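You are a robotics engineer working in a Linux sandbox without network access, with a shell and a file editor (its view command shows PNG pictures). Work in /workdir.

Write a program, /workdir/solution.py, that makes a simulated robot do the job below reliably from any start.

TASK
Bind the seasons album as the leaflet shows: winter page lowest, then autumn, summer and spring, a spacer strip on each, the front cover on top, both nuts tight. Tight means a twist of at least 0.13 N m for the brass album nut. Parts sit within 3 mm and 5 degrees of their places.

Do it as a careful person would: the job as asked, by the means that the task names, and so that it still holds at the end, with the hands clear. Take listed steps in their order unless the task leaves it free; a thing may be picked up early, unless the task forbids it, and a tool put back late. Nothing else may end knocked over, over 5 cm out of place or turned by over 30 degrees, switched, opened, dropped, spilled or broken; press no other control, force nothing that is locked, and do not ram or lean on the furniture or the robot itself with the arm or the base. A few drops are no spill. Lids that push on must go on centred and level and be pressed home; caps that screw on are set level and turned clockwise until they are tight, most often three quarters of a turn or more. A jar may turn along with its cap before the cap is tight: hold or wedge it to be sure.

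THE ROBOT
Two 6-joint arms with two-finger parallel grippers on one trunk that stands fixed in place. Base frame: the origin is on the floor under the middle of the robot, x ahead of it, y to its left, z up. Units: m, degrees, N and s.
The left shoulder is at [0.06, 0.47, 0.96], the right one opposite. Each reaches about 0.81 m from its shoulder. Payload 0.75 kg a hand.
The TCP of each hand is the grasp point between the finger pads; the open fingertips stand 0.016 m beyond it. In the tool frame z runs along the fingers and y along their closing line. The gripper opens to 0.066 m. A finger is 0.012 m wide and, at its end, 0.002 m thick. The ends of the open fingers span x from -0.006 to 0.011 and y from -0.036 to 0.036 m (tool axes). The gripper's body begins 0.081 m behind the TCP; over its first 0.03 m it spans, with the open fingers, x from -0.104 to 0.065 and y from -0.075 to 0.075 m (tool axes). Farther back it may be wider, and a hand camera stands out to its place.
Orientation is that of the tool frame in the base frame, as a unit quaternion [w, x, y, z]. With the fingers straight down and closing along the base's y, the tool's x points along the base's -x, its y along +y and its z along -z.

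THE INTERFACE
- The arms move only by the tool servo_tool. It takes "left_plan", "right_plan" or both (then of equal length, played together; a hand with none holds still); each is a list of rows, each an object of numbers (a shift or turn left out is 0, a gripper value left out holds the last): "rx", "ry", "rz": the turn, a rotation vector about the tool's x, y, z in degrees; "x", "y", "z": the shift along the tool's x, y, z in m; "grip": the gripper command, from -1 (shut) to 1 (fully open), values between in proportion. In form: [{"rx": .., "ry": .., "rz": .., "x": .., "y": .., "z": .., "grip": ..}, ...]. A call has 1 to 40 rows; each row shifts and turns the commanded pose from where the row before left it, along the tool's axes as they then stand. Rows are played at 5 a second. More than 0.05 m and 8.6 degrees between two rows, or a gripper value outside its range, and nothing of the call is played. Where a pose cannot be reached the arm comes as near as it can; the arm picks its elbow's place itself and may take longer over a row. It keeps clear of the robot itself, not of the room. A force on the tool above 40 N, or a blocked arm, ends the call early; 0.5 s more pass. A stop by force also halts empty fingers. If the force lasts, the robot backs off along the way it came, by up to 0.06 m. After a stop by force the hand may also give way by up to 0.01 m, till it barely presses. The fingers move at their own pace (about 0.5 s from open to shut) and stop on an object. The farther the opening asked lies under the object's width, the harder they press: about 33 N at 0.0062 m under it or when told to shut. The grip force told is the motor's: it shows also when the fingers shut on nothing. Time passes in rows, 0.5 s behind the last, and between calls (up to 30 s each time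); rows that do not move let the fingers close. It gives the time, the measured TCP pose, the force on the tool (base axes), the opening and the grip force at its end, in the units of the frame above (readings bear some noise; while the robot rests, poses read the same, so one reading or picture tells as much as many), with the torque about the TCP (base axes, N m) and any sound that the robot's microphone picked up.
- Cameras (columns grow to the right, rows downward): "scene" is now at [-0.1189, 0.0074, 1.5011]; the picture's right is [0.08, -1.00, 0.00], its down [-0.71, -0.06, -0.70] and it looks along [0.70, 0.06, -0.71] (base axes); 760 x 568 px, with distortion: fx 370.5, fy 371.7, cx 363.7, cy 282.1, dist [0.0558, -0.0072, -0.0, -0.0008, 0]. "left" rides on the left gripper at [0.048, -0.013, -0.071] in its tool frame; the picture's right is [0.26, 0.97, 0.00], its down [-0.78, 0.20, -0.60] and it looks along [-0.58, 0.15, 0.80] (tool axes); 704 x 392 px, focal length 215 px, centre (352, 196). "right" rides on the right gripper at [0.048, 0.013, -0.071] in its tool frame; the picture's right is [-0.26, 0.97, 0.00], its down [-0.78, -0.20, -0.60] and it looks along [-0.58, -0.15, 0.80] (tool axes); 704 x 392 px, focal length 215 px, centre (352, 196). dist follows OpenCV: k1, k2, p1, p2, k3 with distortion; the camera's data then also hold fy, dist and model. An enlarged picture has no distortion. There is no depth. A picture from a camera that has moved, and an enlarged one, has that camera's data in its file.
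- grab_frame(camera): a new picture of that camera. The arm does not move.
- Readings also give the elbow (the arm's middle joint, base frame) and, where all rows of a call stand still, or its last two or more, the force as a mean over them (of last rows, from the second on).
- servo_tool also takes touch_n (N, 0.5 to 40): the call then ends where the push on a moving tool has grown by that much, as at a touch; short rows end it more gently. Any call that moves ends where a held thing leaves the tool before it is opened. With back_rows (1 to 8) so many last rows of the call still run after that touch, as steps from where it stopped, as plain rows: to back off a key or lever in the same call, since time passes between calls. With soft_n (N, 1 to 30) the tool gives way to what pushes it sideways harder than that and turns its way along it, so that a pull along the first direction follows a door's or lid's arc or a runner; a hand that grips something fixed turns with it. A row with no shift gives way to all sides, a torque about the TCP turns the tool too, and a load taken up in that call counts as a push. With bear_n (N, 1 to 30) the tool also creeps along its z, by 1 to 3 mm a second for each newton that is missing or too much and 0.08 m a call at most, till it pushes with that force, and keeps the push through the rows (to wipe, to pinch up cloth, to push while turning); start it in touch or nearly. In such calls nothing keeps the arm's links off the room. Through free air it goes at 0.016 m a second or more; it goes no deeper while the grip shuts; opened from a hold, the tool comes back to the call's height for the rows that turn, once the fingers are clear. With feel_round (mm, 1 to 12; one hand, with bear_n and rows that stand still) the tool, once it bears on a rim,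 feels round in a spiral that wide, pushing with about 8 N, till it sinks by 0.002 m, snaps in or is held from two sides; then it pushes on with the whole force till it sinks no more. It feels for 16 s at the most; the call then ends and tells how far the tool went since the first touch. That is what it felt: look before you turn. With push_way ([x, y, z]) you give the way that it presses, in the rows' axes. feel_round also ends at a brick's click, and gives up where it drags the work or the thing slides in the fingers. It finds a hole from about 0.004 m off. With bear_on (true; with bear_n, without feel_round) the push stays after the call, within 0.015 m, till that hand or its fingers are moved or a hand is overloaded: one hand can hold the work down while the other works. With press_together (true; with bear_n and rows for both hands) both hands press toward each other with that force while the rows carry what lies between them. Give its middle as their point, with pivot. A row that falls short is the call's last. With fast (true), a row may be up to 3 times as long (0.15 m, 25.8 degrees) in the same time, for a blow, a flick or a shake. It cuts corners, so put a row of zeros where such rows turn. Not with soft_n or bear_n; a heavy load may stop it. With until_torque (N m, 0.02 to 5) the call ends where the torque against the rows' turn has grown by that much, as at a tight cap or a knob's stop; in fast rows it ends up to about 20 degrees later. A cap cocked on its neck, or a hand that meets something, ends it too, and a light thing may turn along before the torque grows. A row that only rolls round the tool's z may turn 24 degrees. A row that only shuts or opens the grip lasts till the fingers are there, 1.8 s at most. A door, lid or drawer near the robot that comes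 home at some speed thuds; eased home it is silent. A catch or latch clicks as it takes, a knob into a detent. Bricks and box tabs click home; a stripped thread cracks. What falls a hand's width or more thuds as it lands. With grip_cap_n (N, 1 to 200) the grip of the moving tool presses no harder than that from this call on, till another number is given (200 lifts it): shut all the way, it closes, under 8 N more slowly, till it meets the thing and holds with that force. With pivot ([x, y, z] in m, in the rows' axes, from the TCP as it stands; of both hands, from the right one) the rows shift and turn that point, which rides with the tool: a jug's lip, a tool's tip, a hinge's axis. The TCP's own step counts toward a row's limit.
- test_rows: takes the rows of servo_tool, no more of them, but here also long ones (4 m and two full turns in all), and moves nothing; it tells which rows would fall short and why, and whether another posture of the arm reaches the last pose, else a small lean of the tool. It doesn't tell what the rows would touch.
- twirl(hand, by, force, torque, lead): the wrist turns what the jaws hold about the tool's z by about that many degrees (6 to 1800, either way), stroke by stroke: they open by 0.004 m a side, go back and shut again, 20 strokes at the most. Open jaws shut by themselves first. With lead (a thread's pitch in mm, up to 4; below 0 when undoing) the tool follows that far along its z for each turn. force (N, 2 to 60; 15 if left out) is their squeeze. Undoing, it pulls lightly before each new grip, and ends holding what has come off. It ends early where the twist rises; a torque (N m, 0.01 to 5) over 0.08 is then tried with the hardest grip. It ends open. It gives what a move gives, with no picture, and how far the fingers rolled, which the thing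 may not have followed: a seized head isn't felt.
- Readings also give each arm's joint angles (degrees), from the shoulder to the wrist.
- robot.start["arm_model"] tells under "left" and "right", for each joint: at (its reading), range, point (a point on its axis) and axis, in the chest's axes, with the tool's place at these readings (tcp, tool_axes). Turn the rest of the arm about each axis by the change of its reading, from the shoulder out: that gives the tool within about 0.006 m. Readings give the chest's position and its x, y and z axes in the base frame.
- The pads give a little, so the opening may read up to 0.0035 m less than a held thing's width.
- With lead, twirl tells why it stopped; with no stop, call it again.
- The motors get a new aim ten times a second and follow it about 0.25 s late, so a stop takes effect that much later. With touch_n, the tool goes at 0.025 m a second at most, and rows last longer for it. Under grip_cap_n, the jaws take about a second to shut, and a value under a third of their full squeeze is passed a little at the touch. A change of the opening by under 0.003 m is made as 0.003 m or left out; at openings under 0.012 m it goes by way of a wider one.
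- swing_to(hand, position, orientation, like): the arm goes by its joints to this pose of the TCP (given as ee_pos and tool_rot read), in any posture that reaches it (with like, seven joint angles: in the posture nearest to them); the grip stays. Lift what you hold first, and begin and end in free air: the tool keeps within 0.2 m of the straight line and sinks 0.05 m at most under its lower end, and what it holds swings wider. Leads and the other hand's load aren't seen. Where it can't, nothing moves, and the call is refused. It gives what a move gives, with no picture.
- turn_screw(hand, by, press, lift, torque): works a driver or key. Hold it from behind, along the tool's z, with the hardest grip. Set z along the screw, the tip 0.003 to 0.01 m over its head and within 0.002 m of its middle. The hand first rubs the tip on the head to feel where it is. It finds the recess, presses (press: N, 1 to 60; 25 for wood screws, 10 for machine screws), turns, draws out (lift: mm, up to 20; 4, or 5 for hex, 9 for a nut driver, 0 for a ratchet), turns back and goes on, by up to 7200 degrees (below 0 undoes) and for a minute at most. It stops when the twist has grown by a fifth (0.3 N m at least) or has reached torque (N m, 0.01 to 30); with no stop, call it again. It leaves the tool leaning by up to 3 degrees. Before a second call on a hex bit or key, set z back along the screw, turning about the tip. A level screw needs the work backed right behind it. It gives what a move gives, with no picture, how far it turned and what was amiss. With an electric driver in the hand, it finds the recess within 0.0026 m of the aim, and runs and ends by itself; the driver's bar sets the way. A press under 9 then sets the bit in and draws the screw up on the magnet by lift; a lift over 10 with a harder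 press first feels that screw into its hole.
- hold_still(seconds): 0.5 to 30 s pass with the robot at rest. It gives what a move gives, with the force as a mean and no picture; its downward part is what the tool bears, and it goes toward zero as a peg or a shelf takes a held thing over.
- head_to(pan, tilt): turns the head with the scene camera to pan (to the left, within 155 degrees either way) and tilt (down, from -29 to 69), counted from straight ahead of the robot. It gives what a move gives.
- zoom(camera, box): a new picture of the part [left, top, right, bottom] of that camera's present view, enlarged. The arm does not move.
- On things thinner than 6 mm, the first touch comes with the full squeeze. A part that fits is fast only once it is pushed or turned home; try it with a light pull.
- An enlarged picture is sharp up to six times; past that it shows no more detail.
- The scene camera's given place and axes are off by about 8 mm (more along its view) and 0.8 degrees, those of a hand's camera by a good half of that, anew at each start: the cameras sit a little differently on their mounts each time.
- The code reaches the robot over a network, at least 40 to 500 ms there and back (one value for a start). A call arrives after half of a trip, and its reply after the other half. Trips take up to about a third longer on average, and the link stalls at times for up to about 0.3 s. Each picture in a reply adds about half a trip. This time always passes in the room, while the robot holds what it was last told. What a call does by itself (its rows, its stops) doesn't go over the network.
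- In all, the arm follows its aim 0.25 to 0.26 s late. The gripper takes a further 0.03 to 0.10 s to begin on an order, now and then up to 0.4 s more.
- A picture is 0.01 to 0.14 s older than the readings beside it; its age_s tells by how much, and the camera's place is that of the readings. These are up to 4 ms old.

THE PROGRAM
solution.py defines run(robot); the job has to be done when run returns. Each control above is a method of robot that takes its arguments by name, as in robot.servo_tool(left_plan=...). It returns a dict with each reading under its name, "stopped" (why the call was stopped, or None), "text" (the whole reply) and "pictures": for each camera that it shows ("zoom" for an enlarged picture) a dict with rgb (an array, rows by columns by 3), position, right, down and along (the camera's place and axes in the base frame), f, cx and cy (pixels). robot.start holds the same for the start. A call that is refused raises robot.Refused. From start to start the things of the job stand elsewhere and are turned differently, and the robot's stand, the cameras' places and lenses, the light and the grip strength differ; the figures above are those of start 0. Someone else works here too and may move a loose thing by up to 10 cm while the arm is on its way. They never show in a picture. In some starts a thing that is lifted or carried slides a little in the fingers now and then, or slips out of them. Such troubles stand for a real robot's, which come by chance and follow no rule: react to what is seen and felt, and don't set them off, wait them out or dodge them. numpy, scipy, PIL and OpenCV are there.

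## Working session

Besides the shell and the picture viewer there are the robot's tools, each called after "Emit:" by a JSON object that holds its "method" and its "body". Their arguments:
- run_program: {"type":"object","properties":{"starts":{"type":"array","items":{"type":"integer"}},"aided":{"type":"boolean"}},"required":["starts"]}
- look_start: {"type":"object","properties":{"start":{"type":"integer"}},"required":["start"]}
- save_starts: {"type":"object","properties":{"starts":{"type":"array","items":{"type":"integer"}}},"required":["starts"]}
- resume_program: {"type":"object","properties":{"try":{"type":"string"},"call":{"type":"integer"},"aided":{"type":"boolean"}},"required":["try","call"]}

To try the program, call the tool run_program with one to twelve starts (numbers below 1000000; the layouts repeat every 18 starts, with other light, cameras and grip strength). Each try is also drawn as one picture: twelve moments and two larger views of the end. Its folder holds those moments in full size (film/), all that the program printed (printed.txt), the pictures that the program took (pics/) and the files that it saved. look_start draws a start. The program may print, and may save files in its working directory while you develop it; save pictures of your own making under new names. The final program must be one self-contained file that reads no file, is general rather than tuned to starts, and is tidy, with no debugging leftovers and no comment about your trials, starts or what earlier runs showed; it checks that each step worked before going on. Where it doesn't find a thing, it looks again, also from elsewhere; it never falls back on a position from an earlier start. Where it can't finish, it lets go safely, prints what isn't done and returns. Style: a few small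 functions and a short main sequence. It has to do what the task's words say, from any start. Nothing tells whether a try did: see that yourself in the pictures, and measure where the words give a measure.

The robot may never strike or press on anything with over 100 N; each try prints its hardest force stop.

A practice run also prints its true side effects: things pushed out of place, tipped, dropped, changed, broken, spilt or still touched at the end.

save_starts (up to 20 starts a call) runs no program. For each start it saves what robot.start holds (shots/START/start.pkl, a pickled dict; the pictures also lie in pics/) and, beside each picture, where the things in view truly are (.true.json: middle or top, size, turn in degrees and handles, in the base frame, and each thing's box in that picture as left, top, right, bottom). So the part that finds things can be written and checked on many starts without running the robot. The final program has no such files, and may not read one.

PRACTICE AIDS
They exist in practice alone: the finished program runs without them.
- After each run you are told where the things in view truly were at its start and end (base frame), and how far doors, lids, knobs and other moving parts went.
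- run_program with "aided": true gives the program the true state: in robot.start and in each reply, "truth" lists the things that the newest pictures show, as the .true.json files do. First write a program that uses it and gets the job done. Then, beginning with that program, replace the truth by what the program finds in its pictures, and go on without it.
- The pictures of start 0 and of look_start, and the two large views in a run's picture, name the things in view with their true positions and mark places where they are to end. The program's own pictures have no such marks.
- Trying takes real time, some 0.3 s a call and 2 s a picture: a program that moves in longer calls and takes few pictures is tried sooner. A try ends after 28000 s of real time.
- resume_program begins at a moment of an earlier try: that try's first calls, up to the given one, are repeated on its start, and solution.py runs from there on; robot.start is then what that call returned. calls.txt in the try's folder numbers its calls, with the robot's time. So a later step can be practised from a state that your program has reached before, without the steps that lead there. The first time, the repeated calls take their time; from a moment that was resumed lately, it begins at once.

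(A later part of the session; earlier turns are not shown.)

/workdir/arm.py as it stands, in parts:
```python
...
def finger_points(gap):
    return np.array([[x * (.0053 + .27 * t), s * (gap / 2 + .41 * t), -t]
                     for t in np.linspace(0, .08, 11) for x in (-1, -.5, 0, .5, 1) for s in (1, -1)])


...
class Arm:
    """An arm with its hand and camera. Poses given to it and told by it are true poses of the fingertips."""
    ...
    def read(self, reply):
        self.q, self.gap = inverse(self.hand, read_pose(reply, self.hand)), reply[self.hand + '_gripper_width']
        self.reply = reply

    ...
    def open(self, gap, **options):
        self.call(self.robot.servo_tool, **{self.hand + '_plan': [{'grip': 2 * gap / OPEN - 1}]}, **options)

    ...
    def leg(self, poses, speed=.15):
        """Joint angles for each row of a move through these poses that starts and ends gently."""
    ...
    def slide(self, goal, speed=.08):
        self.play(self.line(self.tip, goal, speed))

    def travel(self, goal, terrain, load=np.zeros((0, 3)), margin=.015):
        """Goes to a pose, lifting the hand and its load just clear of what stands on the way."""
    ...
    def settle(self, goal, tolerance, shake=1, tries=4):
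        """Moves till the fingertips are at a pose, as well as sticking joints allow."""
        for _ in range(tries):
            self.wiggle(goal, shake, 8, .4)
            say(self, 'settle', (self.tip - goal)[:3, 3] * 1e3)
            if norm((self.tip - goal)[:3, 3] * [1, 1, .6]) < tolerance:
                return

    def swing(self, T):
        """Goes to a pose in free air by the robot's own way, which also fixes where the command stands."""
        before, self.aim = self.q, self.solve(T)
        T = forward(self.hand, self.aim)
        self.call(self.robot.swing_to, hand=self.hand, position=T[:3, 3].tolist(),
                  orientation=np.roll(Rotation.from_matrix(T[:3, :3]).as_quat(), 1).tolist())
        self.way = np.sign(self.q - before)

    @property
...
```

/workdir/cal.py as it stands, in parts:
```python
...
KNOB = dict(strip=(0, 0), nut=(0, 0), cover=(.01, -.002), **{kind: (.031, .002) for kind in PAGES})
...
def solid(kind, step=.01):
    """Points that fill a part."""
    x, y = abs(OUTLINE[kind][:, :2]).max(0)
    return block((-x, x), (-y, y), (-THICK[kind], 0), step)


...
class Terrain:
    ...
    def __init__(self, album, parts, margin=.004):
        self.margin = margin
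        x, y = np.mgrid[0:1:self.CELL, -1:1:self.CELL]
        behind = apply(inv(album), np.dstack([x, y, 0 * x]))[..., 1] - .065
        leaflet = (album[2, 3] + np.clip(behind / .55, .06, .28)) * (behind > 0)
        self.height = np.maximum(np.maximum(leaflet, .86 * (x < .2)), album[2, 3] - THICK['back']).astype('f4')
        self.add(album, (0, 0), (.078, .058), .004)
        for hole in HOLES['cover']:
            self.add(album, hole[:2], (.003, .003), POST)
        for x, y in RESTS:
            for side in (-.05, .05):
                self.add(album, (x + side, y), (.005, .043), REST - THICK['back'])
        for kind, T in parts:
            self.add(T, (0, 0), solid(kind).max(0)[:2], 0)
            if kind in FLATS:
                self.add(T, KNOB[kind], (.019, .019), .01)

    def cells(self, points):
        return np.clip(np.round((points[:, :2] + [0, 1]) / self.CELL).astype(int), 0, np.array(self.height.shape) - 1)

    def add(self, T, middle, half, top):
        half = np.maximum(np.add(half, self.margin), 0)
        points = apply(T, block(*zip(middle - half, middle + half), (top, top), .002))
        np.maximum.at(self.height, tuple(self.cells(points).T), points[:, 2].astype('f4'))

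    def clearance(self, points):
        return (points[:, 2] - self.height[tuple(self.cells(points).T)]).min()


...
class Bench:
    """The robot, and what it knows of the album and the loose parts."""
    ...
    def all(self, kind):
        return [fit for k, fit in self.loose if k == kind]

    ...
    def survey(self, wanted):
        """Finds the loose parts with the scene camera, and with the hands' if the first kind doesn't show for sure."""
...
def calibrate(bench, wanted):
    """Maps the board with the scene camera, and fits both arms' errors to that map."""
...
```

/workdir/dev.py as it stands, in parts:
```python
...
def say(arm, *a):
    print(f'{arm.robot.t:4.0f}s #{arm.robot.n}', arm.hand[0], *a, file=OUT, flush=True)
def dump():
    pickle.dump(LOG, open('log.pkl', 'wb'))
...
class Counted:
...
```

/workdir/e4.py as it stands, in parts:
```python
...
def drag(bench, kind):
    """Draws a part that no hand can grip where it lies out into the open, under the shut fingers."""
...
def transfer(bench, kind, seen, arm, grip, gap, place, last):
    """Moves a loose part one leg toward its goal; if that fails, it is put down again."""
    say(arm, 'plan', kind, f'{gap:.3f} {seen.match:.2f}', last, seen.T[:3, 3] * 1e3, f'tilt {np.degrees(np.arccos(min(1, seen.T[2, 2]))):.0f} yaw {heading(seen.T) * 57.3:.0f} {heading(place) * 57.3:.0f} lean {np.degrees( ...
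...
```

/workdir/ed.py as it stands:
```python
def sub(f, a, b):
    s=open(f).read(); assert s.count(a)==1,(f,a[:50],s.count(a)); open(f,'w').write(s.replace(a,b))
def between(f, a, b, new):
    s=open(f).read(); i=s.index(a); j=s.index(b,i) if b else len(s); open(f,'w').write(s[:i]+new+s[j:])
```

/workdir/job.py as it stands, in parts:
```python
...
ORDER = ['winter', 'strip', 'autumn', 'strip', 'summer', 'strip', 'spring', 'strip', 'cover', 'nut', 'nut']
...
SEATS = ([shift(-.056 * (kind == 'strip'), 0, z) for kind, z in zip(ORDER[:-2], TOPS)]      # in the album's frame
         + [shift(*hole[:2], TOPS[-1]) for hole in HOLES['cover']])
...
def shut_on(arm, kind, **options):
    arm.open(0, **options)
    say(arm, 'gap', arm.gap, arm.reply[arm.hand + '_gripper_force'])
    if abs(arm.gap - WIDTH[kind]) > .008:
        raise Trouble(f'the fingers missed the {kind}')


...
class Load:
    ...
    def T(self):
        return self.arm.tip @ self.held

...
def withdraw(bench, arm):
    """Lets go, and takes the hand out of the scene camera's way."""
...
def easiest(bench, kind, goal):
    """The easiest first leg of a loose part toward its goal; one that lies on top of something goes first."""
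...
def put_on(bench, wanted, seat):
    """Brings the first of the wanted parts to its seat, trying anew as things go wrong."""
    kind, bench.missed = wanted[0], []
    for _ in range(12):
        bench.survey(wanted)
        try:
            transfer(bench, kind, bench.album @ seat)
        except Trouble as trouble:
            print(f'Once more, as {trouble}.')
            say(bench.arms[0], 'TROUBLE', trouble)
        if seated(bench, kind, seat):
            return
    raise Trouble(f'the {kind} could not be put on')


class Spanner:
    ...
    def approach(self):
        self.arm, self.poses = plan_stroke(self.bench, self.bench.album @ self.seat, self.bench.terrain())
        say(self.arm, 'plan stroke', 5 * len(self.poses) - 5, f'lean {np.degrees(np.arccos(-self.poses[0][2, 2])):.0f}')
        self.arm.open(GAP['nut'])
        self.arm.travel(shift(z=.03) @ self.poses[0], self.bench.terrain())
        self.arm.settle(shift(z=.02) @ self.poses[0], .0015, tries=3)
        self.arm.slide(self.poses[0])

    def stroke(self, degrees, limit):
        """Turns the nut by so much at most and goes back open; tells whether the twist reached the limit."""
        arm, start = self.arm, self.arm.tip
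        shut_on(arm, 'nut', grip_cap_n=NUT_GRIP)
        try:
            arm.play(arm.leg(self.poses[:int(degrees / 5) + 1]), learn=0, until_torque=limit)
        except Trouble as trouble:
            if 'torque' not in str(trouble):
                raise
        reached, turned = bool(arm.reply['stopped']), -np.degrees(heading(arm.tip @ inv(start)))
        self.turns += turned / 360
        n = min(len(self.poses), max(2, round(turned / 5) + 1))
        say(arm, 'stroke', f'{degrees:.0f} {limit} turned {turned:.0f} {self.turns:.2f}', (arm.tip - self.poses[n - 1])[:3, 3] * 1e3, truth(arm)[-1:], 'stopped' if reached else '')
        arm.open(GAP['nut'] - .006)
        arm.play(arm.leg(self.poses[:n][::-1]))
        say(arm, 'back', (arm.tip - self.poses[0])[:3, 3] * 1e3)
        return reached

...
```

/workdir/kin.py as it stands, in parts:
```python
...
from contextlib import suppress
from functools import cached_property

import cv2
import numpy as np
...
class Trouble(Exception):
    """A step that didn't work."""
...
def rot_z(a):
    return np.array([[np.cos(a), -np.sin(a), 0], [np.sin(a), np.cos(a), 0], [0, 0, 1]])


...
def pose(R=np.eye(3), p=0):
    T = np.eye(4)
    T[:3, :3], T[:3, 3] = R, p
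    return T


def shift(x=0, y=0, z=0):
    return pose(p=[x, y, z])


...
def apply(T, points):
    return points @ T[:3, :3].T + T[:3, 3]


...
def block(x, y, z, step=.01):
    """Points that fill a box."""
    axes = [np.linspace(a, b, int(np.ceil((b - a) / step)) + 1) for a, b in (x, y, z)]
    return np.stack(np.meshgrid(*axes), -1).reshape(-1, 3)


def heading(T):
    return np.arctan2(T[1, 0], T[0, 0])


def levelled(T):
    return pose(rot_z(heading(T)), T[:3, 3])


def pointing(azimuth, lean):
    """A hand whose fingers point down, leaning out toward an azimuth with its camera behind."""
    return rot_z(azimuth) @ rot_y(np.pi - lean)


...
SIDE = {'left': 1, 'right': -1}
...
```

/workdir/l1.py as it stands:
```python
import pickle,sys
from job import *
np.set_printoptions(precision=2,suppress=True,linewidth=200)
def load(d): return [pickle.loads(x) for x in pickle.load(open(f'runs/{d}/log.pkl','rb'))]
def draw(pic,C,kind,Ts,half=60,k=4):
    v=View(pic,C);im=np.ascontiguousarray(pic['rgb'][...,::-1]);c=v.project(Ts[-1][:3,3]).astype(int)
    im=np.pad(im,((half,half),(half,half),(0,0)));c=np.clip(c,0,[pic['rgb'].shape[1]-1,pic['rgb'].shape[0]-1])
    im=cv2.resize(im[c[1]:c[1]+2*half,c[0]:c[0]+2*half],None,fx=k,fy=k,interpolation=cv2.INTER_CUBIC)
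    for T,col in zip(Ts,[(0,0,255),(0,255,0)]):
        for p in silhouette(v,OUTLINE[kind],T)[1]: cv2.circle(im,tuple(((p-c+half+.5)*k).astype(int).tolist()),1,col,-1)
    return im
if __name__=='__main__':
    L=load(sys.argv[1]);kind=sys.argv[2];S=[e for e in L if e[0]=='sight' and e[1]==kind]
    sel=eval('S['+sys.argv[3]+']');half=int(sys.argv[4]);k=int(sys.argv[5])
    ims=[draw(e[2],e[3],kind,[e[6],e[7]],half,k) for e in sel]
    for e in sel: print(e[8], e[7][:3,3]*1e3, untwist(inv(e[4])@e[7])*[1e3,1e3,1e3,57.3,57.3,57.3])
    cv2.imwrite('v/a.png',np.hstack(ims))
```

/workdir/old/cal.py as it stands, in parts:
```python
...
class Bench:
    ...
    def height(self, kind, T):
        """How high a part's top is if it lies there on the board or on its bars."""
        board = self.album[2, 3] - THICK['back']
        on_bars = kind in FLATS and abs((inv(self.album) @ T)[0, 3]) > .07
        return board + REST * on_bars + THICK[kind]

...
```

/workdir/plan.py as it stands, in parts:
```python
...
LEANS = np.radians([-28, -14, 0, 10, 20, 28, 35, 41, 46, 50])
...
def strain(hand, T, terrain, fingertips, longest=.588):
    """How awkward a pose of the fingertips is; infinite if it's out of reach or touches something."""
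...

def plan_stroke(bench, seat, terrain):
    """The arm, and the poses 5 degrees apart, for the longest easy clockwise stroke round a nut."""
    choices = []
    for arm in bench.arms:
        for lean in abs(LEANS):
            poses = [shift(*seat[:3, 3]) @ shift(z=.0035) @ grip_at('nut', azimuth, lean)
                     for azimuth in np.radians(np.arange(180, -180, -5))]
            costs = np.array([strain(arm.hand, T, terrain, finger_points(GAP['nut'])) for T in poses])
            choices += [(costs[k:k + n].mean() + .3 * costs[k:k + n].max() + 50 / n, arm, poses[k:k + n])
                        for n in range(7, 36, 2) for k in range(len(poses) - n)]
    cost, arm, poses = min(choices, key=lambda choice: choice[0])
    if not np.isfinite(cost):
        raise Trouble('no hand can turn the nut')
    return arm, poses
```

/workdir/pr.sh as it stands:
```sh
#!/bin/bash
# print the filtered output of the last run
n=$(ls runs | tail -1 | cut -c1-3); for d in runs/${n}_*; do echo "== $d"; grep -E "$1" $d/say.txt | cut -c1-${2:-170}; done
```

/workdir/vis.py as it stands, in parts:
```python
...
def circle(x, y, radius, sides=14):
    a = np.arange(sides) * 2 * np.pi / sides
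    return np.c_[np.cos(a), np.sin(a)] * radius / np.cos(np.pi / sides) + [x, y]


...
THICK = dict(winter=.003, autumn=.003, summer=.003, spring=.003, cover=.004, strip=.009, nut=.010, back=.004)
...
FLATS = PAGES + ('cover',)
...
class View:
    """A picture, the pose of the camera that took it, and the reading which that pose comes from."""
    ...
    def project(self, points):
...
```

```bash
cd /workdir && sed -i "s/^between('job.py', 'def easiest(', '    load = None\\\\n'/between('job.py', 'def easiest(', '    load = None\\\\n'/" e4.py && cat >> e4.py <<'E'
sub('job.py', '''            transfer(bench, kind, bench.album @ seat)
''', '''            if leg := easiest(bench, kind, bench.album @ seat):
                transfer(bench, kind, *leg)
            else:
                drag(bench, kind)
''')
sub('job.py', '''        self.arm.travel(shift(z=.03) @ self.poses[0], self.bench.terrain())
        self.arm.settle(''', '''        self.line_up()

    def line_up(self):
        """Sets the open fingers round the nut, from above and with the command fixed anew."""
        self.arm.travel(shift(z=.03) @ self.poses[0], self.bench.terrain())
        self.arm.swing(shift(z=.035) @ self.poses[0])
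        self.arm.settle(''')
sub('job.py', '''        arm, start = self.arm, self.arm.tip
        shut_on(''', '''        drift = (self.arm.tip - self.poses[0])[:3, 3]
        if norm(drift[:2]) > .0045 or drift[2] > .003:
            say(self.arm, 'line up')
            self.line_up()
        arm, start = self.arm, self.arm.tip
        shut_on(''')
sub('arm.py', '''        self.way = np.sign(self.q - before)
''', '''        self.way, self.extra = np.sign(self.q - before), np.zeros(6)
''')
sub('plan.py', '''def plan_stroke(''', '''def plan_drag(bench, kind, seen):
    """The arm, the pose of its shut fingertips on a part, and the shift that takes the part to the most open place."""
    terrain, points = bench.terrain(seen), apply(seen.T, solid(kind))
    top, around = apply(seen.T, np.r_[KNOB[kind], .009 * (kind in FLATS)]), block((-.04, .04), (-.04, .04), (0, 0))
    choices = []
    for way in (rot_z(a) @ [.04, 0, 0] for a in np.radians(np.arange(0, 360, 30))):
        x, y, _ = apply(inv(bench.album), top + way)
        on_board = abs(x) < .37 and -.14 < y < .01
        if on_board and all(terrain.clearance(points + way * s) > -.002 for s in (.3, .6, 1)):
            crowding = terrain.height[tuple(terrain.cells(top + way + around).T)].mean()
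            for arm, azimuth, lean in product(bench.arms, np.radians(np.arange(0, 360, 30)), LEANS[2:7]):
                start = pose(pointing(azimuth, lean), top)
                cost = sum(strain(arm.hand, T, terrain, finger_points(0)) for T in (start, shift(*way) @ start))
                choices.append((cost + 1000 * crowding, arm, start, way))
    cost, *best = min(choices, key=lambda choice: choice[0], default=[np.inf])
    if not np.isfinite(cost) or seen.match < .5:
        raise Trouble(f'no hand can bring the {kind} to the posts')
    return best


def plan_stroke(''')
sub('kin.py', 'from functools import cached_property\n', 'from functools import cached_property\nfrom itertools import product\n')
E
python3 e4.py && sed -n '/^def easiest/,/^def seated/p' job.py | grep -n 'def \|load = ' && cat > p6.py <<'E'
import os;os.environ['OMP_NUM_THREADS']='1'
from l1 import *
import time,types
d=pickle.load(open('runs/032_start115/state7_394.pkl','rb'))
b=Bench.__new__(Bench);b.arms=[Arm.__new__(Arm) for _ in SIDE]
for o,v in zip(b.arms,d['arms']): vars(o).update(v)
b.album,b.bound,b.missed=d['album'],d['bound'],[]
S=[e for e in load('032_start115') if e[0]=='survey'];print([len(e[1]) for e in S])
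class F:
    def __init__(s,T,m): s.T,s.match=T,m
    def covers(s,p): return False
for e in [S[4],S[-1]]:
    b.loose=[(k,F(T,m)) for k,T,m in e[5]];b.bound=d['bound'][:11-len(e[1])]
    print([(k,(inv(b.album)@f.T)[:3,3].round(3),round(f.match,2)) for k,f in b.loose if k=='strip'])
    t=time.time();leg=easiest(b,'strip',b.album@SEATS[len(b.bound)]);print(leg and (leg[0].T[:3,3],leg[1].hand,leg[3],leg[5]),time.time()-t)
    if not leg:
        f=b.all('strip')[0];arm,start,way=plan_drag(b,'strip',f);print(arm.hand,start,way*1e3,time.time()-t)
        f.T=shift(*way)@f.T;leg=easiest(b,'strip',b.album@SEATS[7]);print(leg and (leg[0].T[:3,3],leg[1].hand,leg[3],leg[5]))
E
python3 p6.py
```

```text
1:def easiest(bench, kind, goal):
16:def drag(bench, kind):
35:def transfer(bench, kind, seen, arm, grip, gap, place, last):
38:    load = None
40:        load = Load(bench, arm, kind, grasp(bench, arm, kind, seen, grip, gap), bench.terrain(seen))
53:def seated(bench, kind, seat):
[11, 11, 10, 10, 10, 10, 10, 9, 8, 7, 6, 6, 5, 4, 4, 4, 4, 4, 4, 4, 4, 4, 4, 4, 4]
[('strip', array([0.24, 0.  , 0.01]), np.float64(0.82)), ('strip', array([0.3 , 0.  , 0.01]), np.float64(0.8)), ('strip', array([0.18, 0.  , 0.01]), np.float64(0.79)), ('strip', array([ 0.01, -0.07,  0.01]), np.float64(0.71))]
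(array([ 0.45, -0.13,  0.76]), 'right', 0.042, np.False_) 4.158181667327881
[('strip', array([ 0.01, -0.07,  0.01]), np.float64(0.75))]
None 3.5945382118225098
left [[-0.5   0.87  0.    0.38]
 [ 0.87  0.5  -0.    0.04]
 [-0.    0.   -1.    0.76]
 [ 0.    0.    0.    1.  ]] [-34.64  20.     0.  ] 3.7522213459014893
(array([0.34, 0.06, 0.76]), 'left', 0.042, np.True_)
```

```bash
cd /workdir && cat > exp3.py <<'E'
def run(robot):
    robot = Counted(robot)
    bench = Bench(robot)
    try:
        calibrate(bench, ORDER)
        for kind in 'strip', 'nut', 'strip':
            bench.survey(ORDER)
            say(bench.arms[0], 'BEFORE', [np.r_[f.T[:2, 3] * 1e3, heading(f.T) * 57.3].round() for f in bench.all(kind)])
            try:
                drag(bench, kind)
            except Trouble as t:
                say(bench.arms[0], 'TROUBLE', t)
            bench.survey(ORDER)
            say(bench.arms[0], 'AFTER', [np.r_[f.T[:2, 3] * 1e3, heading(f.T) * 57.3].round() for f in bench.all(kind)])
    except Trouble as trouble:
        print(f"Not finished, as {trouble}.")
    finally:
        dump()
E
./mk.sh kin.py dev.py vis.py arm.py cal.py plan.py job.py exp3.py
```

```text
1347 solution.py
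```

Emit:
{"method": "run_program", "body": {"starts": [115,101,149]}}

```text
start 115: the program ran to its end; ended at 168 s after 95 calls; force stops 0; side effects: none; picture: runs/034_start115/film.png
truly, at the start (base frame, m): winter page middle [0.344, 0.385, 0.763], turned -90.0 degrees; spacer strip middle [0.456, -0.085, 0.753], turned -90.0 degrees; autumn page middle [0.456, 0.22, 0.763], turned -90.0 degrees; spacer strip middle [0.456, -0.131, 0.753], turned -94.0 degrees; summer page middle [0.456, 0.385, 0.763], turned -90.0 degrees; spacer strip middle [0.456, -0.195, 0.753], turned -90.0 degrees; spring page middle [0.344, -0.12, 0.763], turned -90.0 degrees; spacer strip middle [0.456, -0.25, 0.753], turned -90.0 degrees; album front cover middle [0.344, 0.22, 0.764], turned -90.0 degrees; brass album nut middle [0.354, -0.24, 0.754], turned -90.0 degrees; brass album nut middle [0.354, -0.3, 0.754], turned -90.0 degrees; album board middle [0.396, 0.05, 0.748], turned -90.0 degrees; album back cover middle [0.456, 0.05, 0.782], turned -90.0 degrees; album leaflet middle [0.624, 0.11, 0.876], turned -90.0 degrees; word stamp middle [0.57, -0.18, 0.777], turned -90.0 degrees; craft mat middle [0.62, 0.07, 0.741], turned -90.0 degrees
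truly, at the end (base frame, m): winter page middle [0.344, 0.385, 0.763], turned -90.0 degrees; spacer strip middle [0.456, -0.085, 0.753], turned -90.0 degrees; autumn page middle [0.456, 0.22, 0.763], turned -90.0 degrees; spacer strip middle [0.456, -0.131, 0.753], turned -94.0 degrees; summer page middle [0.456, 0.385, 0.763], turned -90.0 degrees; spacer strip middle [0.45, -0.198, 0.753], turned -90.0 degrees; spring page middle [0.344, -0.12, 0.763], turned -90.0 degrees; spacer strip middle [0.454, -0.252, 0.753], turned -90.0 degrees; album front cover middle [0.344, 0.22, 0.764], turned -90.0 degrees; brass album nut middle [0.354, -0.24, 0.754], turned -90.0 degrees; brass album nut middle [0.368, -0.297, 0.76], turned -81.0 degrees; half-made scrapbook page middle [0.39, -0.645, 0.74], its own corners [[0.306, -0.58, 0.74], [0.324, -0.729, 0.74], [0.473, -0.71, 0.74], [0.455, -0.562, 0.74]], 100% lying open; chipboard tag middle [0.544, -0.42, 0.8], turned -90.0 degrees; flat card middle [0.559, -0.59, 0.8], turned 0.0 degrees; chipboard tag middle [0.566, -0.42, 0.8], turned -90.0 degrees; flat card middle [0.581, -0.59, 0.8], turned 0.0 degrees

start 101: the program ran to its end; ended at 125 s after 75 calls; force stops 0; side effects: none; picture: runs/034_start101/film.png
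truly, at the start (base frame, m): winter page middle [0.444, 0.285, 0.763], turned -90.0 degrees; spacer strip middle [0.556, -0.185, 0.753], turned -90.0 degrees; autumn page middle [0.556, 0.12, 0.763], turned -90.0 degrees; spacer strip middle [0.556, -0.24, 0.753], turned -90.0 degrees; summer page middle [0.556, 0.285, 0.763], turned -90.0 degrees; spacer strip middle [0.556, -0.295, 0.753], turned -90.0 degrees; spring page middle [0.444, -0.22, 0.763], turned -90.0 degrees; spacer strip middle [0.556, -0.35, 0.753], turned -90.0 degrees; album front cover middle [0.444, 0.12, 0.764], turned -90.0 degrees; brass album nut middle [0.454, -0.34, 0.754], turned -90.0 degrees; brass album nut middle [0.454, -0.4, 0.754], turned -90.0 degrees; album board middle [0.496, -0.05, 0.748], turned -90.0 degrees; album back cover middle [0.556, -0.05, 0.782], turned -90.0 degrees; album leaflet middle [0.724, 0.01, 0.876], turned -90.0 degrees
truly, at the end (base frame, m): winter page middle [0.444, 0.285, 0.763], turned -90.0 degrees; spacer strip middle [0.556, -0.185, 0.753], turned -90.0 degrees; autumn page middle [0.556, 0.12, 0.763], turned -90.0 degrees; spacer strip middle [0.556, -0.24, 0.753], turned -90.0 degrees; summer page middle [0.556, 0.285, 0.763], turned -90.0 degrees; spacer strip middle [0.556, -0.295, 0.753], turned -90.0 degrees; spring page middle [0.444, -0.22, 0.763], turned -90.0 degrees; spacer strip middle [0.556, -0.35, 0.753], turned -90.0 degrees; album front cover middle [0.444, 0.12, 0.764], turned -90.0 degrees; brass album nut middle [0.454, -0.34, 0.754], turned -90.0 degrees; brass album nut middle [0.484, -0.409, 0.754], turned -89.0 degrees; card offcut middle [0.425, 0.64, 0.741], turned -125.0 degrees; glitter jar middle [0.52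, 0.66, 0.768], turned -80.0 degrees; chipboard tag middle [0.644, -0.52, 0.8], turned -90.0 degrees; glue bottle middle [0.6, 0.65, 0.8], turned -110.0 degrees; half-made scrapbook page middle [0.49, -0.745, 0.74], its own corners [[0.406, -0.68, 0.74], [0.424, -0.829, 0.74], [0.573, -0.811, 0.74], [0.555, -0.662, 0.74]], 100% lying open

start 149: the program ran to its end; ended at 174 s after 84 calls; force stops 0; side effects: none; picture: runs/034_start149/film.png
truly, at the start (base frame, m): winter page middle [0.394, 0.485, 0.763], turned -90.0 degrees; spacer strip middle [0.506, 0.015, 0.753], turned -90.0 degrees; autumn page middle [0.506, 0.32, 0.763], turned -90.0 degrees; spacer strip middle [0.506, -0.04, 0.753], turned -90.0 degrees; summer page middle [0.506, 0.485, 0.763], turned -90.0 degrees; spacer strip middle [0.506, -0.095, 0.753], turned -90.0 degrees; spring page middle [0.394, -0.02, 0.763], turned -90.0 degrees; spacer strip middle [0.506, -0.15, 0.753], turned -90.0 degrees; album front cover middle [0.394, 0.32, 0.764], turned -90.0 degrees; brass album nut middle [0.404, -0.14, 0.754], turned -90.0 degrees; brass album nut middle [0.407, -0.177, 0.754], turned -90.0 degrees; half-made scrapbook page middle [0.44, -0.545, 0.74], its own corners [[0.356, -0.48, 0.74], [0.375, -0.629, 0.74], [0.524, -0.61, 0.74], [0.505, -0.461, 0.74]], 100% lying open; flat card middle [0.609, -0.49, 0.8], turned 0.0 degrees; flat card middle [0.631, -0.49, 0.8], turned 0.0 degrees; flat card middle [0.647, -0.49, 0.8], turned -180.0 degrees; flat card middle [0.675, -0.49, 0.8], turned 0.0 degrees
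truly, at the end (base frame, m): winter page middle [0.394, 0.485, 0.763], turned -90.0 degrees; spacer strip middle [0.506, 0.015, 0.753], turned -90.0 degrees; autumn page middle [0.506, 0.32, 0.763], turned -90.0 degrees; spacer strip middle [0.506, -0.04, 0.753], turned -90.0 degrees; summer page middle [0.506, 0.485, 0.763], turned -90.0 degrees; spacer strip middle [0.506, -0.095, 0.753], turned -90.0 degrees; spring page middle [0.394, -0.02, 0.763], turned -90.0 degrees; spacer strip middle [0.5, -0.152, 0.753], turned -90.0 degrees; album front cover middle [0.394, 0.32, 0.764], turned -90.0 degrees; brass album nut middle [0.403, -0.141, 0.754], turned -91.0 degrees; brass album nut middle [0.407, -0.177, 0.754], turned -90.0 degrees; half-made scrapbook page middle [0.44, -0.545, 0.74], its own corners [[0.356, -0.48, 0.74], [0.375, -0.629, 0.74], [0.524, -0.61, 0.74], [0.505, -0.461, 0.74]], 100% lying open; flat card middle [0.609, -0.49, 0.8], turned 0.0 degrees; flat card middle [0.631, -0.49, 0.8], turned 0.0 degrees; flat card middle [0.647, -0.49, 0.8], turned -180.0 degrees; chipboard tag middle [0.595, -0.32, 0.8], turned -90.0 degrees
```

```bash
cd /workdir; ./pr.sh 'BEFORE|AFTER|drag|TROUBLE' 200 | sed 's/array//g'
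```

```text
== runs/034_start101
  55s #54 l BEFORE [([ 556., -187.,   90.]), ([ 556., -242.,   90.]), ([ 555., -352.,  -90.]), ([ 555., -297.,   90.])]
  55s #54 l TROUBLE no hand can bring the strip to the posts
  55s #56 l AFTER [([ 556., -242.,  -90.]), ([ 555., -352.,  -90.]), ([ 555., -297.,   90.]), ([ 556., -187.,   90.])]
  55s #58 l BEFORE [([ 452., -401.,  -87.]), ([ 453., -341.,   93.])]
  55s #58 r plan drag nut [ 452.15 -401.2   758.04] [ 34.64 -20.     0.  ] lean 0
  99s #63 r drag [ 1.51 -0.25  1.2 ]
 101s #64 r drag [29.64 -7.64  0.63]
 103s #65 r drag [ 33.45 -22.49  10.31]
 110s #71 l AFTER [([ 482., -411.,   92.]), ([ 453., -341.,   92.])]
 110s #73 l BEFORE [([ 556., -242.,  -90.]), ([ 555., -352.,  -90.]), ([ 555., -297.,   90.]), ([ 556., -187.,  -90.])]
 110s #73 l TROUBLE no hand can bring the strip to the posts
 110s #75 l AFTER [([ 555., -352.,  -90.]), ([ 555., -297.,  -90.]), ([ 556., -187.,   90.]), ([ 556., -242.,  -90.])]
== runs/034_start115
  55s #54 l BEFORE [([ 452., -195.,  -90.]), ([ 452., -250.,  -90.]), ([ 452., -131.,   86.]), ([452., -85.,  90.])]
  55s #54 r plan drag strip [ 451.61 -195.01  756.13] [-34.64 -20.     0.  ] lean 0
  85s #59 r drag [ 0.24  0.09 -0.26]
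  87s #60 r drag [-32.89 -17.42  -2.86]
  89s #61 r drag [-35.4  -20.13  12.96]
  97s #67 l AFTER [([ 452., -250.,  -90.]), ([ 452., -131.,  -94.]), ([452., -85.,  90.]), ([ 446., -198.,   90.])]
  97s #69 l BEFORE [([ 350., -300.,  -91.]), ([ 350., -240.,   90.])]
  97s #69 r plan drag nut [ 349.89 -300.5   757.12] [40.  0.  0.] lean 0
 121s #73 r drag [ 1.88  0.79 -0.46]
 123s #74 r drag [37.82  0.74 -6.66]
 125s #75 r drag [40.12  0.77 14.26]
 132s #81 l AFTER [([ 350., -240.,  -89.])]
 132s #83 l BEFORE [([ 452., -250.,   90.]), ([452., -85.,  90.]), ([ 452., -131.,   86.]), ([ 446., -198.,   90.])]
 132s #83 r plan drag strip [ 451.69 -250.1   756.13] [-20.   -34.64   0.  ] lean 0
 156s #87 r drag [ 1.46  0.69 -0.17]
 159s #88 r drag [-19.14 -33.97  -5.32]
 160s #89 r drag [-21.14 -35.17  14.07]
 168s #95 l AFTER [([ 452., -131.,  -94.]), ([452., -85.,  90.]), ([ 446., -197.,   90.]), ([ 450., -252.,  -90.])]
== runs/034_start149
  70s #54 l BEFORE [([ 503., -147.,  -90.]), ([502., -37., -90.]), ([502.,  18.,  90.]), ([503., -92., -90.])]
  70s #54 r plan drag strip [ 502.74 -146.58  756.46] [-34.64 -20.     0.  ] lean 0
 100s #58 r drag [ 0.68 -0.27  0.91]
 102s #59 r drag [-32.54 -18.76  -5.17]
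 104s #60 r drag [-34.88 -19.19  14.48]
 114s #66 l AFTER [([502., -37.,  90.]), ([502.,  18.,  90.]), ([ 497., -149.,  -89.]), ([503., -92., -90.])]
 114s #68 l BEFORE [([ 401., -137.,  -89.]), ([ 404., -174.,  -91.])]
 114s #68 r plan drag nut [ 400.68 -137.41  757.45] [-34.64 -20.     0.  ] lean 0
 142s #72 r drag [1.72 1.71 0.8 ]
 144s #73 r drag [-32.75 -17.97  -4.22]
 146s #74 r drag [-36.24 -19.56  13.26]
 156s #80 l AFTER [([ 404., -174.,  -92.]), ([ 400., -138.,  -89.])]
 156s #82 l BEFORE [([502., -37.,  90.]), ([502.,  18.,  90.]), ([ 497., -149.,   91.]), ([503., -92., -90.])]
 156s #82 l TROUBLE no hand can bring the strip to the posts
 156s #84 l AFTER [([502.,  18.,  90.]), ([ 497., -149.,  -89.]), ([503., -92., -90.]), ([502., -37.,  90.])]
```

```bash
cd /workdir && python3 - <<'E'
from l1 import *
S=[e for e in load('032_start115') if e[0]=='survey']
d=pickle.load(open('runs/032_start115/state7_394.pkl','rb'));A=d['album']
ims=[]
for e in (S[0],S[-1]):
    pic,T=e[3];v=View(pic,T);im=np.ascontiguousarray(pic['rgb'][...,::-1])
    for p in v.project(apply(A,np.array([[x,y,.004] for x in np.arange(-.078,.0781,.013) for y in (-.058,.058)]+[[x,y,.004] for x in (-.078,.078) for y in np.arange(-.058,.0581,.0116)]))): cv2.circle(im,tuple(p.astype(int).tolist()),2,(0,255,0),-1)
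    ims.append(im)
cv2.imwrite('v/a.png',np.hstack(ims))
E
```

```text
(no output)
```

View /workdir/v/a.png

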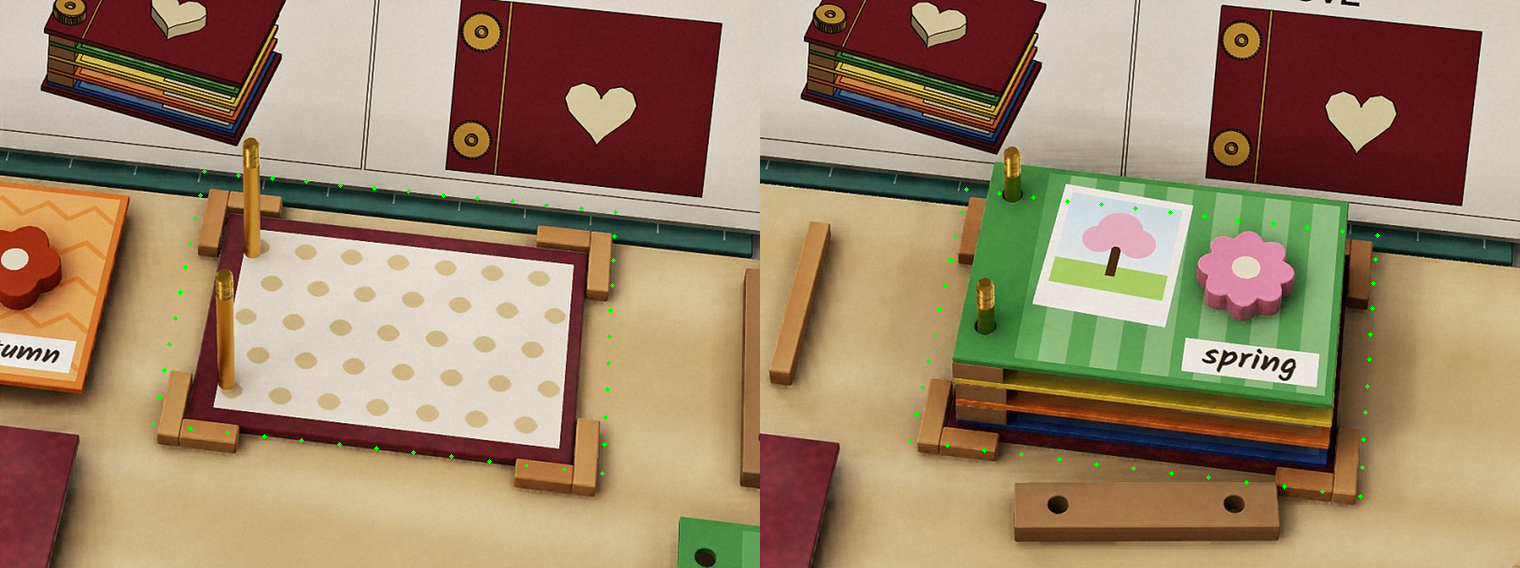

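```bash
cd /workdir && cat > e5.py <<'E'
from ed import *
sub('cal.py', '''        self.add(album, (0, 0), (.078, .058), .004)
''', '''        self.add(album, (0, 0), (.068, .048), 0)
        for guide in product((-.063, .063), (-.044, .044)):
            self.add(album, guide, (.015, .014), .004)
''')
between('plan.py', 'def plan_drag(', 'def plan_stroke(', '''def plan_push(bench, kind, seen):
    """The arm, the pose of its shut fingertips behind a part, and the shift that takes the part to the most open place."""
    terrain, points, choices = bench.terrain(seen), apply(seen.T, solid(kind)), []
    for k in range(4):
        T = levelled(seen.T) @ pose(rot_z(k * np.pi / 2))
        behind, way = apply(T, np.array([0, -solid(kind).max(0)[1 - k % 2] - .015, .003 - THICK[kind]])), .045 * T[:3, 1]
        x, y, _ = apply(inv(bench.album), T[:3, 3] + way)
        if abs(x) < .37 and -.14 < y < .01 and all(terrain.clearance(points + way * s) > -.002 for s in (.3, .6, 1)):
            crowding = terrain.height[tuple(terrain.cells(T[:3, 3] + way + block(*[(-.04, .04)] * 2, (0, 0))).T)].mean()
            for arm, azimuth, lean in product(bench.arms, heading(T) + np.array([0, np.pi]), LEANS):
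                start = pose(pointing(azimuth, lean), behind + [0, 0, .0055 * abs(np.sin(lean))])
                cost = sum(strain(arm.hand, shift(*way * s) @ start, terrain, finger_points(0)) for s in (0, .6, 1.25))
                choices.append((cost + 1000 * crowding, arm, start, 1.25 * way))
    cost, *best = min(choices, key=lambda choice: choice[0], default=[np.inf])
    if not np.isfinite(cost) or seen.match < .5:
        raise Trouble(f'no hand can bring the {kind} to the posts')
    return best


''')
between('job.py', 'def drag(', 'def transfer(', '''def push(bench, kind):
    """Pushes a part that no hand can grip where it lies toward the open."""
    if not bench.all(kind):
        raise Trouble(f'no {kind} is to be seen')
    seen = min(bench.all(kind), key=bench.doubt)
    bench.missed.append(seen.T[:3, 3])
    arm, start, way = plan_push(bench, kind, seen)
    say(arm, 'plan push', kind, seen.T[:3, 3] * 1e3, way * 1e3, f'lean {np.degrees(np.arccos(-start[2, 2])):.0f}')
    try:
        arm.open(0)
        arm.travel(shift(z=.03) @ start, bench.terrain())
        arm.settle(shift(z=.015) @ start, .002, tries=2)
        for step in shift(), shift(*way), shift(*.9 * way) @ shift(z=.025):
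            arm.slide(step @ start, .03)
            say(arm, 'push', (arm.tip - start)[:3, 3] * 1e3)
    finally:
        withdraw(bench, arm)


''')
sub('job.py', '                drag(bench, kind)', '                push(bench, kind)')
E
python3 e5.py && sed -i 's/plan_drag/plan_push/' p6.py && cat >> p6.py <<'E'
        for _ in range(2):
            if leg: break
            arm,start,way=plan_push(b,'strip',f);print(arm.hand,way*1e3);f.T=shift(*way*.8)@f.T;leg=easiest(b,'strip',b.album@SEATS[7]);print(leg and (leg[0].T[:3,3],leg[1].hand,leg[3],leg[5]))
E
sed -i 's/f.T=shift(\*way)@f.T/f.T=shift(*way*.8)@f.T/' p6.py; python3 p6.py
```

```text
[11, 11, 10, 10, 10, 10, 10, 9, 8, 7, 6, 6, 5, 4, 4, 4, 4, 4, 4, 4, 4, 4, 4, 4, 4]
[('strip', array([0.24, 0.  , 0.01]), np.float64(0.82)), ('strip', array([0.3 , 0.  , 0.01]), np.float64(0.8)), ('strip', array([0.18, 0.  , 0.01]), np.float64(0.79)), ('strip', array([ 0.01, -0.07,  0.01]), np.float64(0.71))]
(array([0.38, 0.04, 0.76]), 'left', 0.042, np.True_) 0.7009575366973877
[('strip', array([ 0.01, -0.07,  0.01]), np.float64(0.75))]
(array([0.38, 0.04, 0.76]), 'left', 0.026999999999999996, np.False_) 3.45306658744812
```

```bash
cd /workdir && cat > p7.py <<'E'
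exec(open('p6.py').read().split('for e in [S[4]')[0])
e=S[-1];b.bound=d['bound'][:7];rng=np.random.default_rng(1)
others=[(k,F(T,m)) for k,T,m in e[5] if k!='strip']
for x,y,a in [(0,-.068,90),(0,-.06,90),(.03,-.07,95),(-.03,-.07,85),(.09,0,0),(.088,-.03,0),(-.09,0,0),(0,-.096,0),(.1,-.075,45),(.1,-.07,135)]:
    f=F(b.album@pose(rot_z(np.radians(a)),[x,y,.005]),.75);b.loose=others+[('strip',f)];out=[];t=time.time()
    for _ in range(4):
        leg=easiest(b,'strip',b.album@SEATS[7])
        if leg: out.append(f'grip {leg[1].hand} {leg[3]:.3f}');break
        try: arm,start,way=plan_push(b,'strip',f)
        except Trouble: out.append('NONE');break
        f.T=shift(*way*.8)@f.T;out.append(f'push {arm.hand} {(way*1e3).round()[:2]}')
    print(x,y,a,out,round(time.time()-t))
E
python3 p7.py; sed -i 's/drag(bench/push(bench/' exp3.py; ./mk.sh kin.py dev.py vis.py arm.py cal.py plan.py job.py exp3.py
```

```text
[11, 11, 10, 10, 10, 10, 10, 9, 8, 7, 6, 6, 5, 4, 4, 4, 4, 4, 4, 4, 4, 4, 4, 4, 4]
0 -0.068 90 ['NONE'] 4
0 -0.06 90 ['NONE'] 4
0.03 -0.07 95 ['NONE'] 4
-0.03 -0.07 85 ['NONE'] 4
0.09 0 0 ['NONE'] 4
0.088 -0.03 0 ['grip right 0.027'] 4
-0.09 0 0 ['NONE'] 4
0 -0.096 0 ['grip left 0.042'] 0
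0.1 -0.075 45 ['grip right 0.027'] 4
0.1 -0.07 135 ['grip left 0.027'] 0
1348 solution.py
```

Emit:
{"method": "run_program", "body": {"starts": [115,101,149]}}

```text
start 115: the program ran to its end; ended at 98 s after 64 calls; force stops 0; side effects: none; picture: runs/035_start115/film.png
truly, at the start (base frame, m): winter page middle [0.344, 0.385, 0.763], turned -90.0 degrees; spacer strip middle [0.456, -0.085, 0.753], turned -90.0 degrees; autumn page middle [0.456, 0.22, 0.763], turned -90.0 degrees; spacer strip middle [0.456, -0.131, 0.753], turned -94.0 degrees; summer page middle [0.456, 0.385, 0.763], turned -90.0 degrees; spacer strip middle [0.456, -0.195, 0.753], turned -90.0 degrees; spring page middle [0.344, -0.12, 0.763], turned -90.0 degrees; spacer strip middle [0.456, -0.25, 0.753], turned -90.0 degrees; album front cover middle [0.344, 0.22, 0.764], turned -90.0 degrees; brass album nut middle [0.354, -0.24, 0.754], turned -90.0 degrees; brass album nut middle [0.354, -0.3, 0.754], turned -90.0 degrees; album board middle [0.396, 0.05, 0.748], turned -90.0 degrees; album back cover middle [0.456, 0.05, 0.782], turned -90.0 degrees; album leaflet middle [0.624, 0.11, 0.876], turned -90.0 degrees; word stamp middle [0.57, -0.18, 0.777], turned -90.0 degrees; craft mat middle [0.62, 0.07, 0.741], turned -90.0 degrees
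truly, at the end (base frame, m): winter page middle [0.344, 0.385, 0.763], turned -90.0 degrees; spacer strip middle [0.456, -0.085, 0.753], turned -90.0 degrees; autumn page middle [0.456, 0.22, 0.763], turned -90.0 degrees; spacer strip middle [0.456, -0.131, 0.753], turned -94.0 degrees; summer page middle [0.456, 0.385, 0.763], turned -90.0 degrees; spacer strip middle [0.456, -0.195, 0.753], turned -90.0 degrees; spring page middle [0.344, -0.12, 0.763], turned -90.0 degrees; spacer strip middle [0.456, -0.25, 0.753], turned -90.0 degrees; album front cover middle [0.344, 0.22, 0.764], turned -90.0 degrees; brass album nut middle [0.354, -0.24, 0.754], turned -90.0 degrees; brass album nut middle [0.354, -0.3, 0.754], turned -90.0 degrees; half-made scrapbook page middle [0.39, -0.645, 0.74], its own corners [[0.306, -0.58, 0.74], [0.324, -0.729, 0.74], [0.473, -0.71, 0.74], [0.455, -0.562, 0.74]], 100% lying open; chipboard tag middle [0.544, -0.42, 0.8], turned -90.0 degrees; flat card middle [0.559, -0.59, 0.8], turned 0.0 degrees; chipboard tag middle [0.566, -0.42, 0.8], turned -90.0 degrees; flat card middle [0.581, -0.59, 0.8], turned 0.0 degrees

start 101: the program ran to its end; ended at 119 s after 74 calls; force stops 0; side effects: none; picture: runs/035_start101/film.png
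truly, at the start (base frame, m): winter page middle [0.444, 0.285, 0.763], turned -90.0 degrees; spacer strip middle [0.556, -0.185, 0.753], turned -90.0 degrees; autumn page middle [0.556, 0.12, 0.763], turned -90.0 degrees; spacer strip middle [0.556, -0.24, 0.753], turned -90.0 degrees; summer page middle [0.556, 0.285, 0.763], turned -90.0 degrees; spacer strip middle [0.556, -0.295, 0.753], turned -90.0 degrees; spring page middle [0.444, -0.22, 0.763], turned -90.0 degrees; spacer strip middle [0.556, -0.35, 0.753], turned -90.0 degrees; album front cover middle [0.444, 0.12, 0.764], turned -90.0 degrees; brass album nut middle [0.454, -0.34, 0.754], turned -90.0 degrees; brass album nut middle [0.454, -0.4, 0.754], turned -90.0 degrees; album board middle [0.496, -0.05, 0.748], turned -90.0 degrees; album back cover middle [0.556, -0.05, 0.782], turned -90.0 degrees; album leaflet middle [0.724, 0.01, 0.876], turned -90.0 degrees
truly, at the end (base frame, m): winter page middle [0.444, 0.285, 0.763], turned -90.0 degrees; spacer strip middle [0.556, -0.185, 0.753], turned -90.0 degrees; autumn page middle [0.556, 0.12, 0.763], turned -90.0 degrees; spacer strip middle [0.556, -0.24, 0.753], turned -90.0 degrees; summer page middle [0.556, 0.285, 0.763], turned -90.0 degrees; spacer strip middle [0.556, -0.295, 0.753], turned -90.0 degrees; spring page middle [0.444, -0.22, 0.763], turned -90.0 degrees; spacer strip middle [0.556, -0.35, 0.753], turned -90.0 degrees; album front cover middle [0.444, 0.12, 0.764], turned -90.0 degrees; brass album nut middle [0.454, -0.34, 0.754], turned -90.0 degrees; brass album nut middle [0.497, -0.399, 0.754], turned -80.0 degrees; card offcut middle [0.425, 0.64, 0.741], turned -125.0 degrees; glitter jar middle [0.52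, 0.66, 0.768], turned -80.0 degrees; glue bottle middle [0.6, 0.65, 0.8], turned -110.0 degrees; chipboard tag middle [0.644, -0.52, 0.8], turned -90.0 degrees; half-made scrapbook page middle [0.49, -0.745, 0.74], its own corners [[0.406, -0.68, 0.74], [0.424, -0.829, 0.74], [0.573, -0.811, 0.74], [0.555, -0.662, 0.74]], 100% lying open

start 149: the program ran to its end; ended at 170 s after 84 calls; force stops 0; side effects: none; picture: runs/035_start149/film.png
truly, at the start (base frame, m): winter page middle [0.394, 0.485, 0.763], turned -90.0 degrees; spacer strip middle [0.506, 0.015, 0.753], turned -90.0 degrees; autumn page middle [0.506, 0.32, 0.763], turned -90.0 degrees; spacer strip middle [0.506, -0.04, 0.753], turned -90.0 degrees; summer page middle [0.506, 0.485, 0.763], turned -90.0 degrees; spacer strip middle [0.506, -0.095, 0.753], turned -90.0 degrees; spring page middle [0.394, -0.02, 0.763], turned -90.0 degrees; spacer strip middle [0.506, -0.15, 0.753], turned -90.0 degrees; album front cover middle [0.394, 0.32, 0.764], turned -90.0 degrees; brass album nut middle [0.404, -0.14, 0.754], turned -90.0 degrees; brass album nut middle [0.407, -0.177, 0.754], turned -90.0 degrees; half-made scrapbook page middle [0.44, -0.545, 0.74], its own corners [[0.356, -0.48, 0.74], [0.375, -0.629, 0.74], [0.524, -0.61, 0.74], [0.505, -0.461, 0.74]], 100% lying open; flat card middle [0.609, -0.49, 0.8], turned 0.0 degrees; flat card middle [0.631, -0.49, 0.8], turned 0.0 degrees; flat card middle [0.647, -0.49, 0.8], turned -180.0 degrees; flat card middle [0.675, -0.49, 0.8], turned 0.0 degrees
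truly, at the end (base frame, m): winter page middle [0.394, 0.485, 0.763], turned -90.0 degrees; spacer strip middle [0.506, 0.015, 0.753], turned -90.0 degrees; autumn page middle [0.506, 0.32, 0.763], turned -90.0 degrees; spacer strip middle [0.506, -0.04, 0.753], turned -90.0 degrees; summer page middle [0.506, 0.485, 0.763], turned -90.0 degrees; spacer strip middle [0.506, -0.095, 0.753], turned -90.0 degrees; spring page middle [0.394, -0.02, 0.763], turned -90.0 degrees; spacer strip middle [0.506, -0.189, 0.753], turned -90.0 degrees; album front cover middle [0.394, 0.32, 0.764], turned -90.0 degrees; brass album nut middle [0.447, -0.142, 0.754], turned -105.0 degrees; brass album nut middle [0.407, -0.177, 0.754], turned -90.0 degrees; half-made scrapbook page middle [0.44, -0.545, 0.74], its own corners [[0.356, -0.48, 0.74], [0.375, -0.629, 0.74], [0.524, -0.61, 0.74], [0.505, -0.461, 0.74]], 100% lying open; flat card middle [0.609, -0.49, 0.8], turned 0.0 degrees; flat card middle [0.631, -0.49, 0.8], turned 0.0 degrees; flat card middle [0.647, -0.49, 0.8], turned -180.0 degrees; chipboard tag middle [0.595, -0.32, 0.8], turned -90.0 degrees
```

```bash
cd /workdir; ./pr.sh 'BEFORE|AFTER|push|TROUBLE' 200 | sed 's/array//g'
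```

```text
== runs/035_start101
  54s #54 l BEFORE [([ 555., -186.,   90.]), ([ 555., -242.,   89.]), ([ 554., -352.,  -90.]), ([ 554., -297.,  -90.])]
  54s #54 l TROUBLE no hand can bring the strip to the posts
  54s #56 l AFTER [([ 555., -242.,  -91.]), ([ 554., -352.,  -90.]), ([ 554., -297.,  -90.]), ([ 555., -186.,  -90.])]
  54s #58 l BEFORE [([ 451., -401.,   91.]), ([ 452., -341.,   92.])]
  54s #58 r plan push nut [ 451.14 -400.8   757.85] [56.24  1.13  0.  ] lean 14
  92s #62 r push [1.95 0.24 0.49]
  95s #63 r push [53.61  1.31  0.74]
  97s #64 r push [50.87 -0.18 25.94]
 104s #70 l AFTER [([ 452., -341.,   92.]), ([ 494., -400.,  -87.])]
 104s #72 l BEFORE [([ 555., -242.,   89.]), ([ 554., -297.,   90.]), ([ 554., -352.,  -90.]), ([ 555., -186.,   90.])]
 104s #72 l TROUBLE no hand can bring the strip to the posts
 104s #74 l AFTER [([ 554., -352.,  -90.]), ([ 554., -297.,  -90.]), ([ 555., -186.,  -90.]), ([ 555., -242.,  -91.])]
== runs/035_start115
  54s #54 l BEFORE [([ 450., -195.,   90.]), ([450., -85., -90.]), ([ 450., -131.,  -94.]), ([ 450., -250.,   90.])]
  54s #54 l TROUBLE no hand can bring the strip to the posts
  54s #56 l AFTER [([450., -85.,  90.]), ([ 450., -131.,  -94.]), ([ 450., -250.,  -90.]), ([ 450., -195.,  -90.])]
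  54s #58 l BEFORE [([ 348., -240.,  -90.]), ([ 348., -300.,  -91.])]
  54s #58 l TROUBLE no hand can bring the nut to the posts
  54s #60 l AFTER [([ 348., -300.,  -90.]), ([ 348., -240.,  -90.])]
  54s #62 l BEFORE [([450., -85., -90.]), ([ 450., -250.,  -90.]), ([ 450., -131.,  -94.]), ([ 450., -195.,   90.])]
  54s #62 l TROUBLE no hand can bring the strip to the posts
  54s #64 l AFTER [([ 450., -250.,  -90.]), ([ 450., -131.,  -94.]), ([ 450., -195.,   90.]), ([450., -85.,  90.])]
== runs/035_start149
  70s #54 l BEFORE [([ 503., -146.,   90.]), ([503., -37.,  90.]), ([503.,  18.,  90.]), ([503., -91., -90.])]
  70s #54 r plan push strip [ 503.48 -146.43  756.2 ] [  0.29 -56.25   0.  ] lean 10
  97s #58 r push [ 0.31 -0.36 -1.09]
 101s #59 r push [  1.1  -50.15   4.95]
 103s #60 r push [ -0.63 -53.59  23.53]
 112s #66 l AFTER [([503., -37.,  90.]), ([ 504., -186.,   90.]), ([503.,  18.,  90.]), ([503., -91., -90.])]
 112s #68 l BEFORE [([ 401., -137.,  -90.]), ([ 405., -174.,  -90.])]
 112s #68 r plan push nut [ 401.41 -137.16  757.19] [56.25  0.44  0.  ] lean 0
 138s #72 r push [2.01 0.86 0.87]
 142s #73 r push [53.1   1.28  0.73]
 144s #74 r push [51.73 -0.99 24.23]
 154s #80 l AFTER [([ 405., -174.,  -90.]), ([ 444., -139.,  -90.])]
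 154s #82 l BEFORE [([ 504., -186.,  -90.]), ([503., -37.,  90.]), ([503.,  18.,  90.]), ([503., -91., -90.])]
 154s #82 l TROUBLE no hand can bring the strip to the posts
 154s #84 l AFTER [([503., -37., -90.]), ([503.,  18., -90.]), ([ 504., -186.,   90.]), ([503., -92., -90.])]
```

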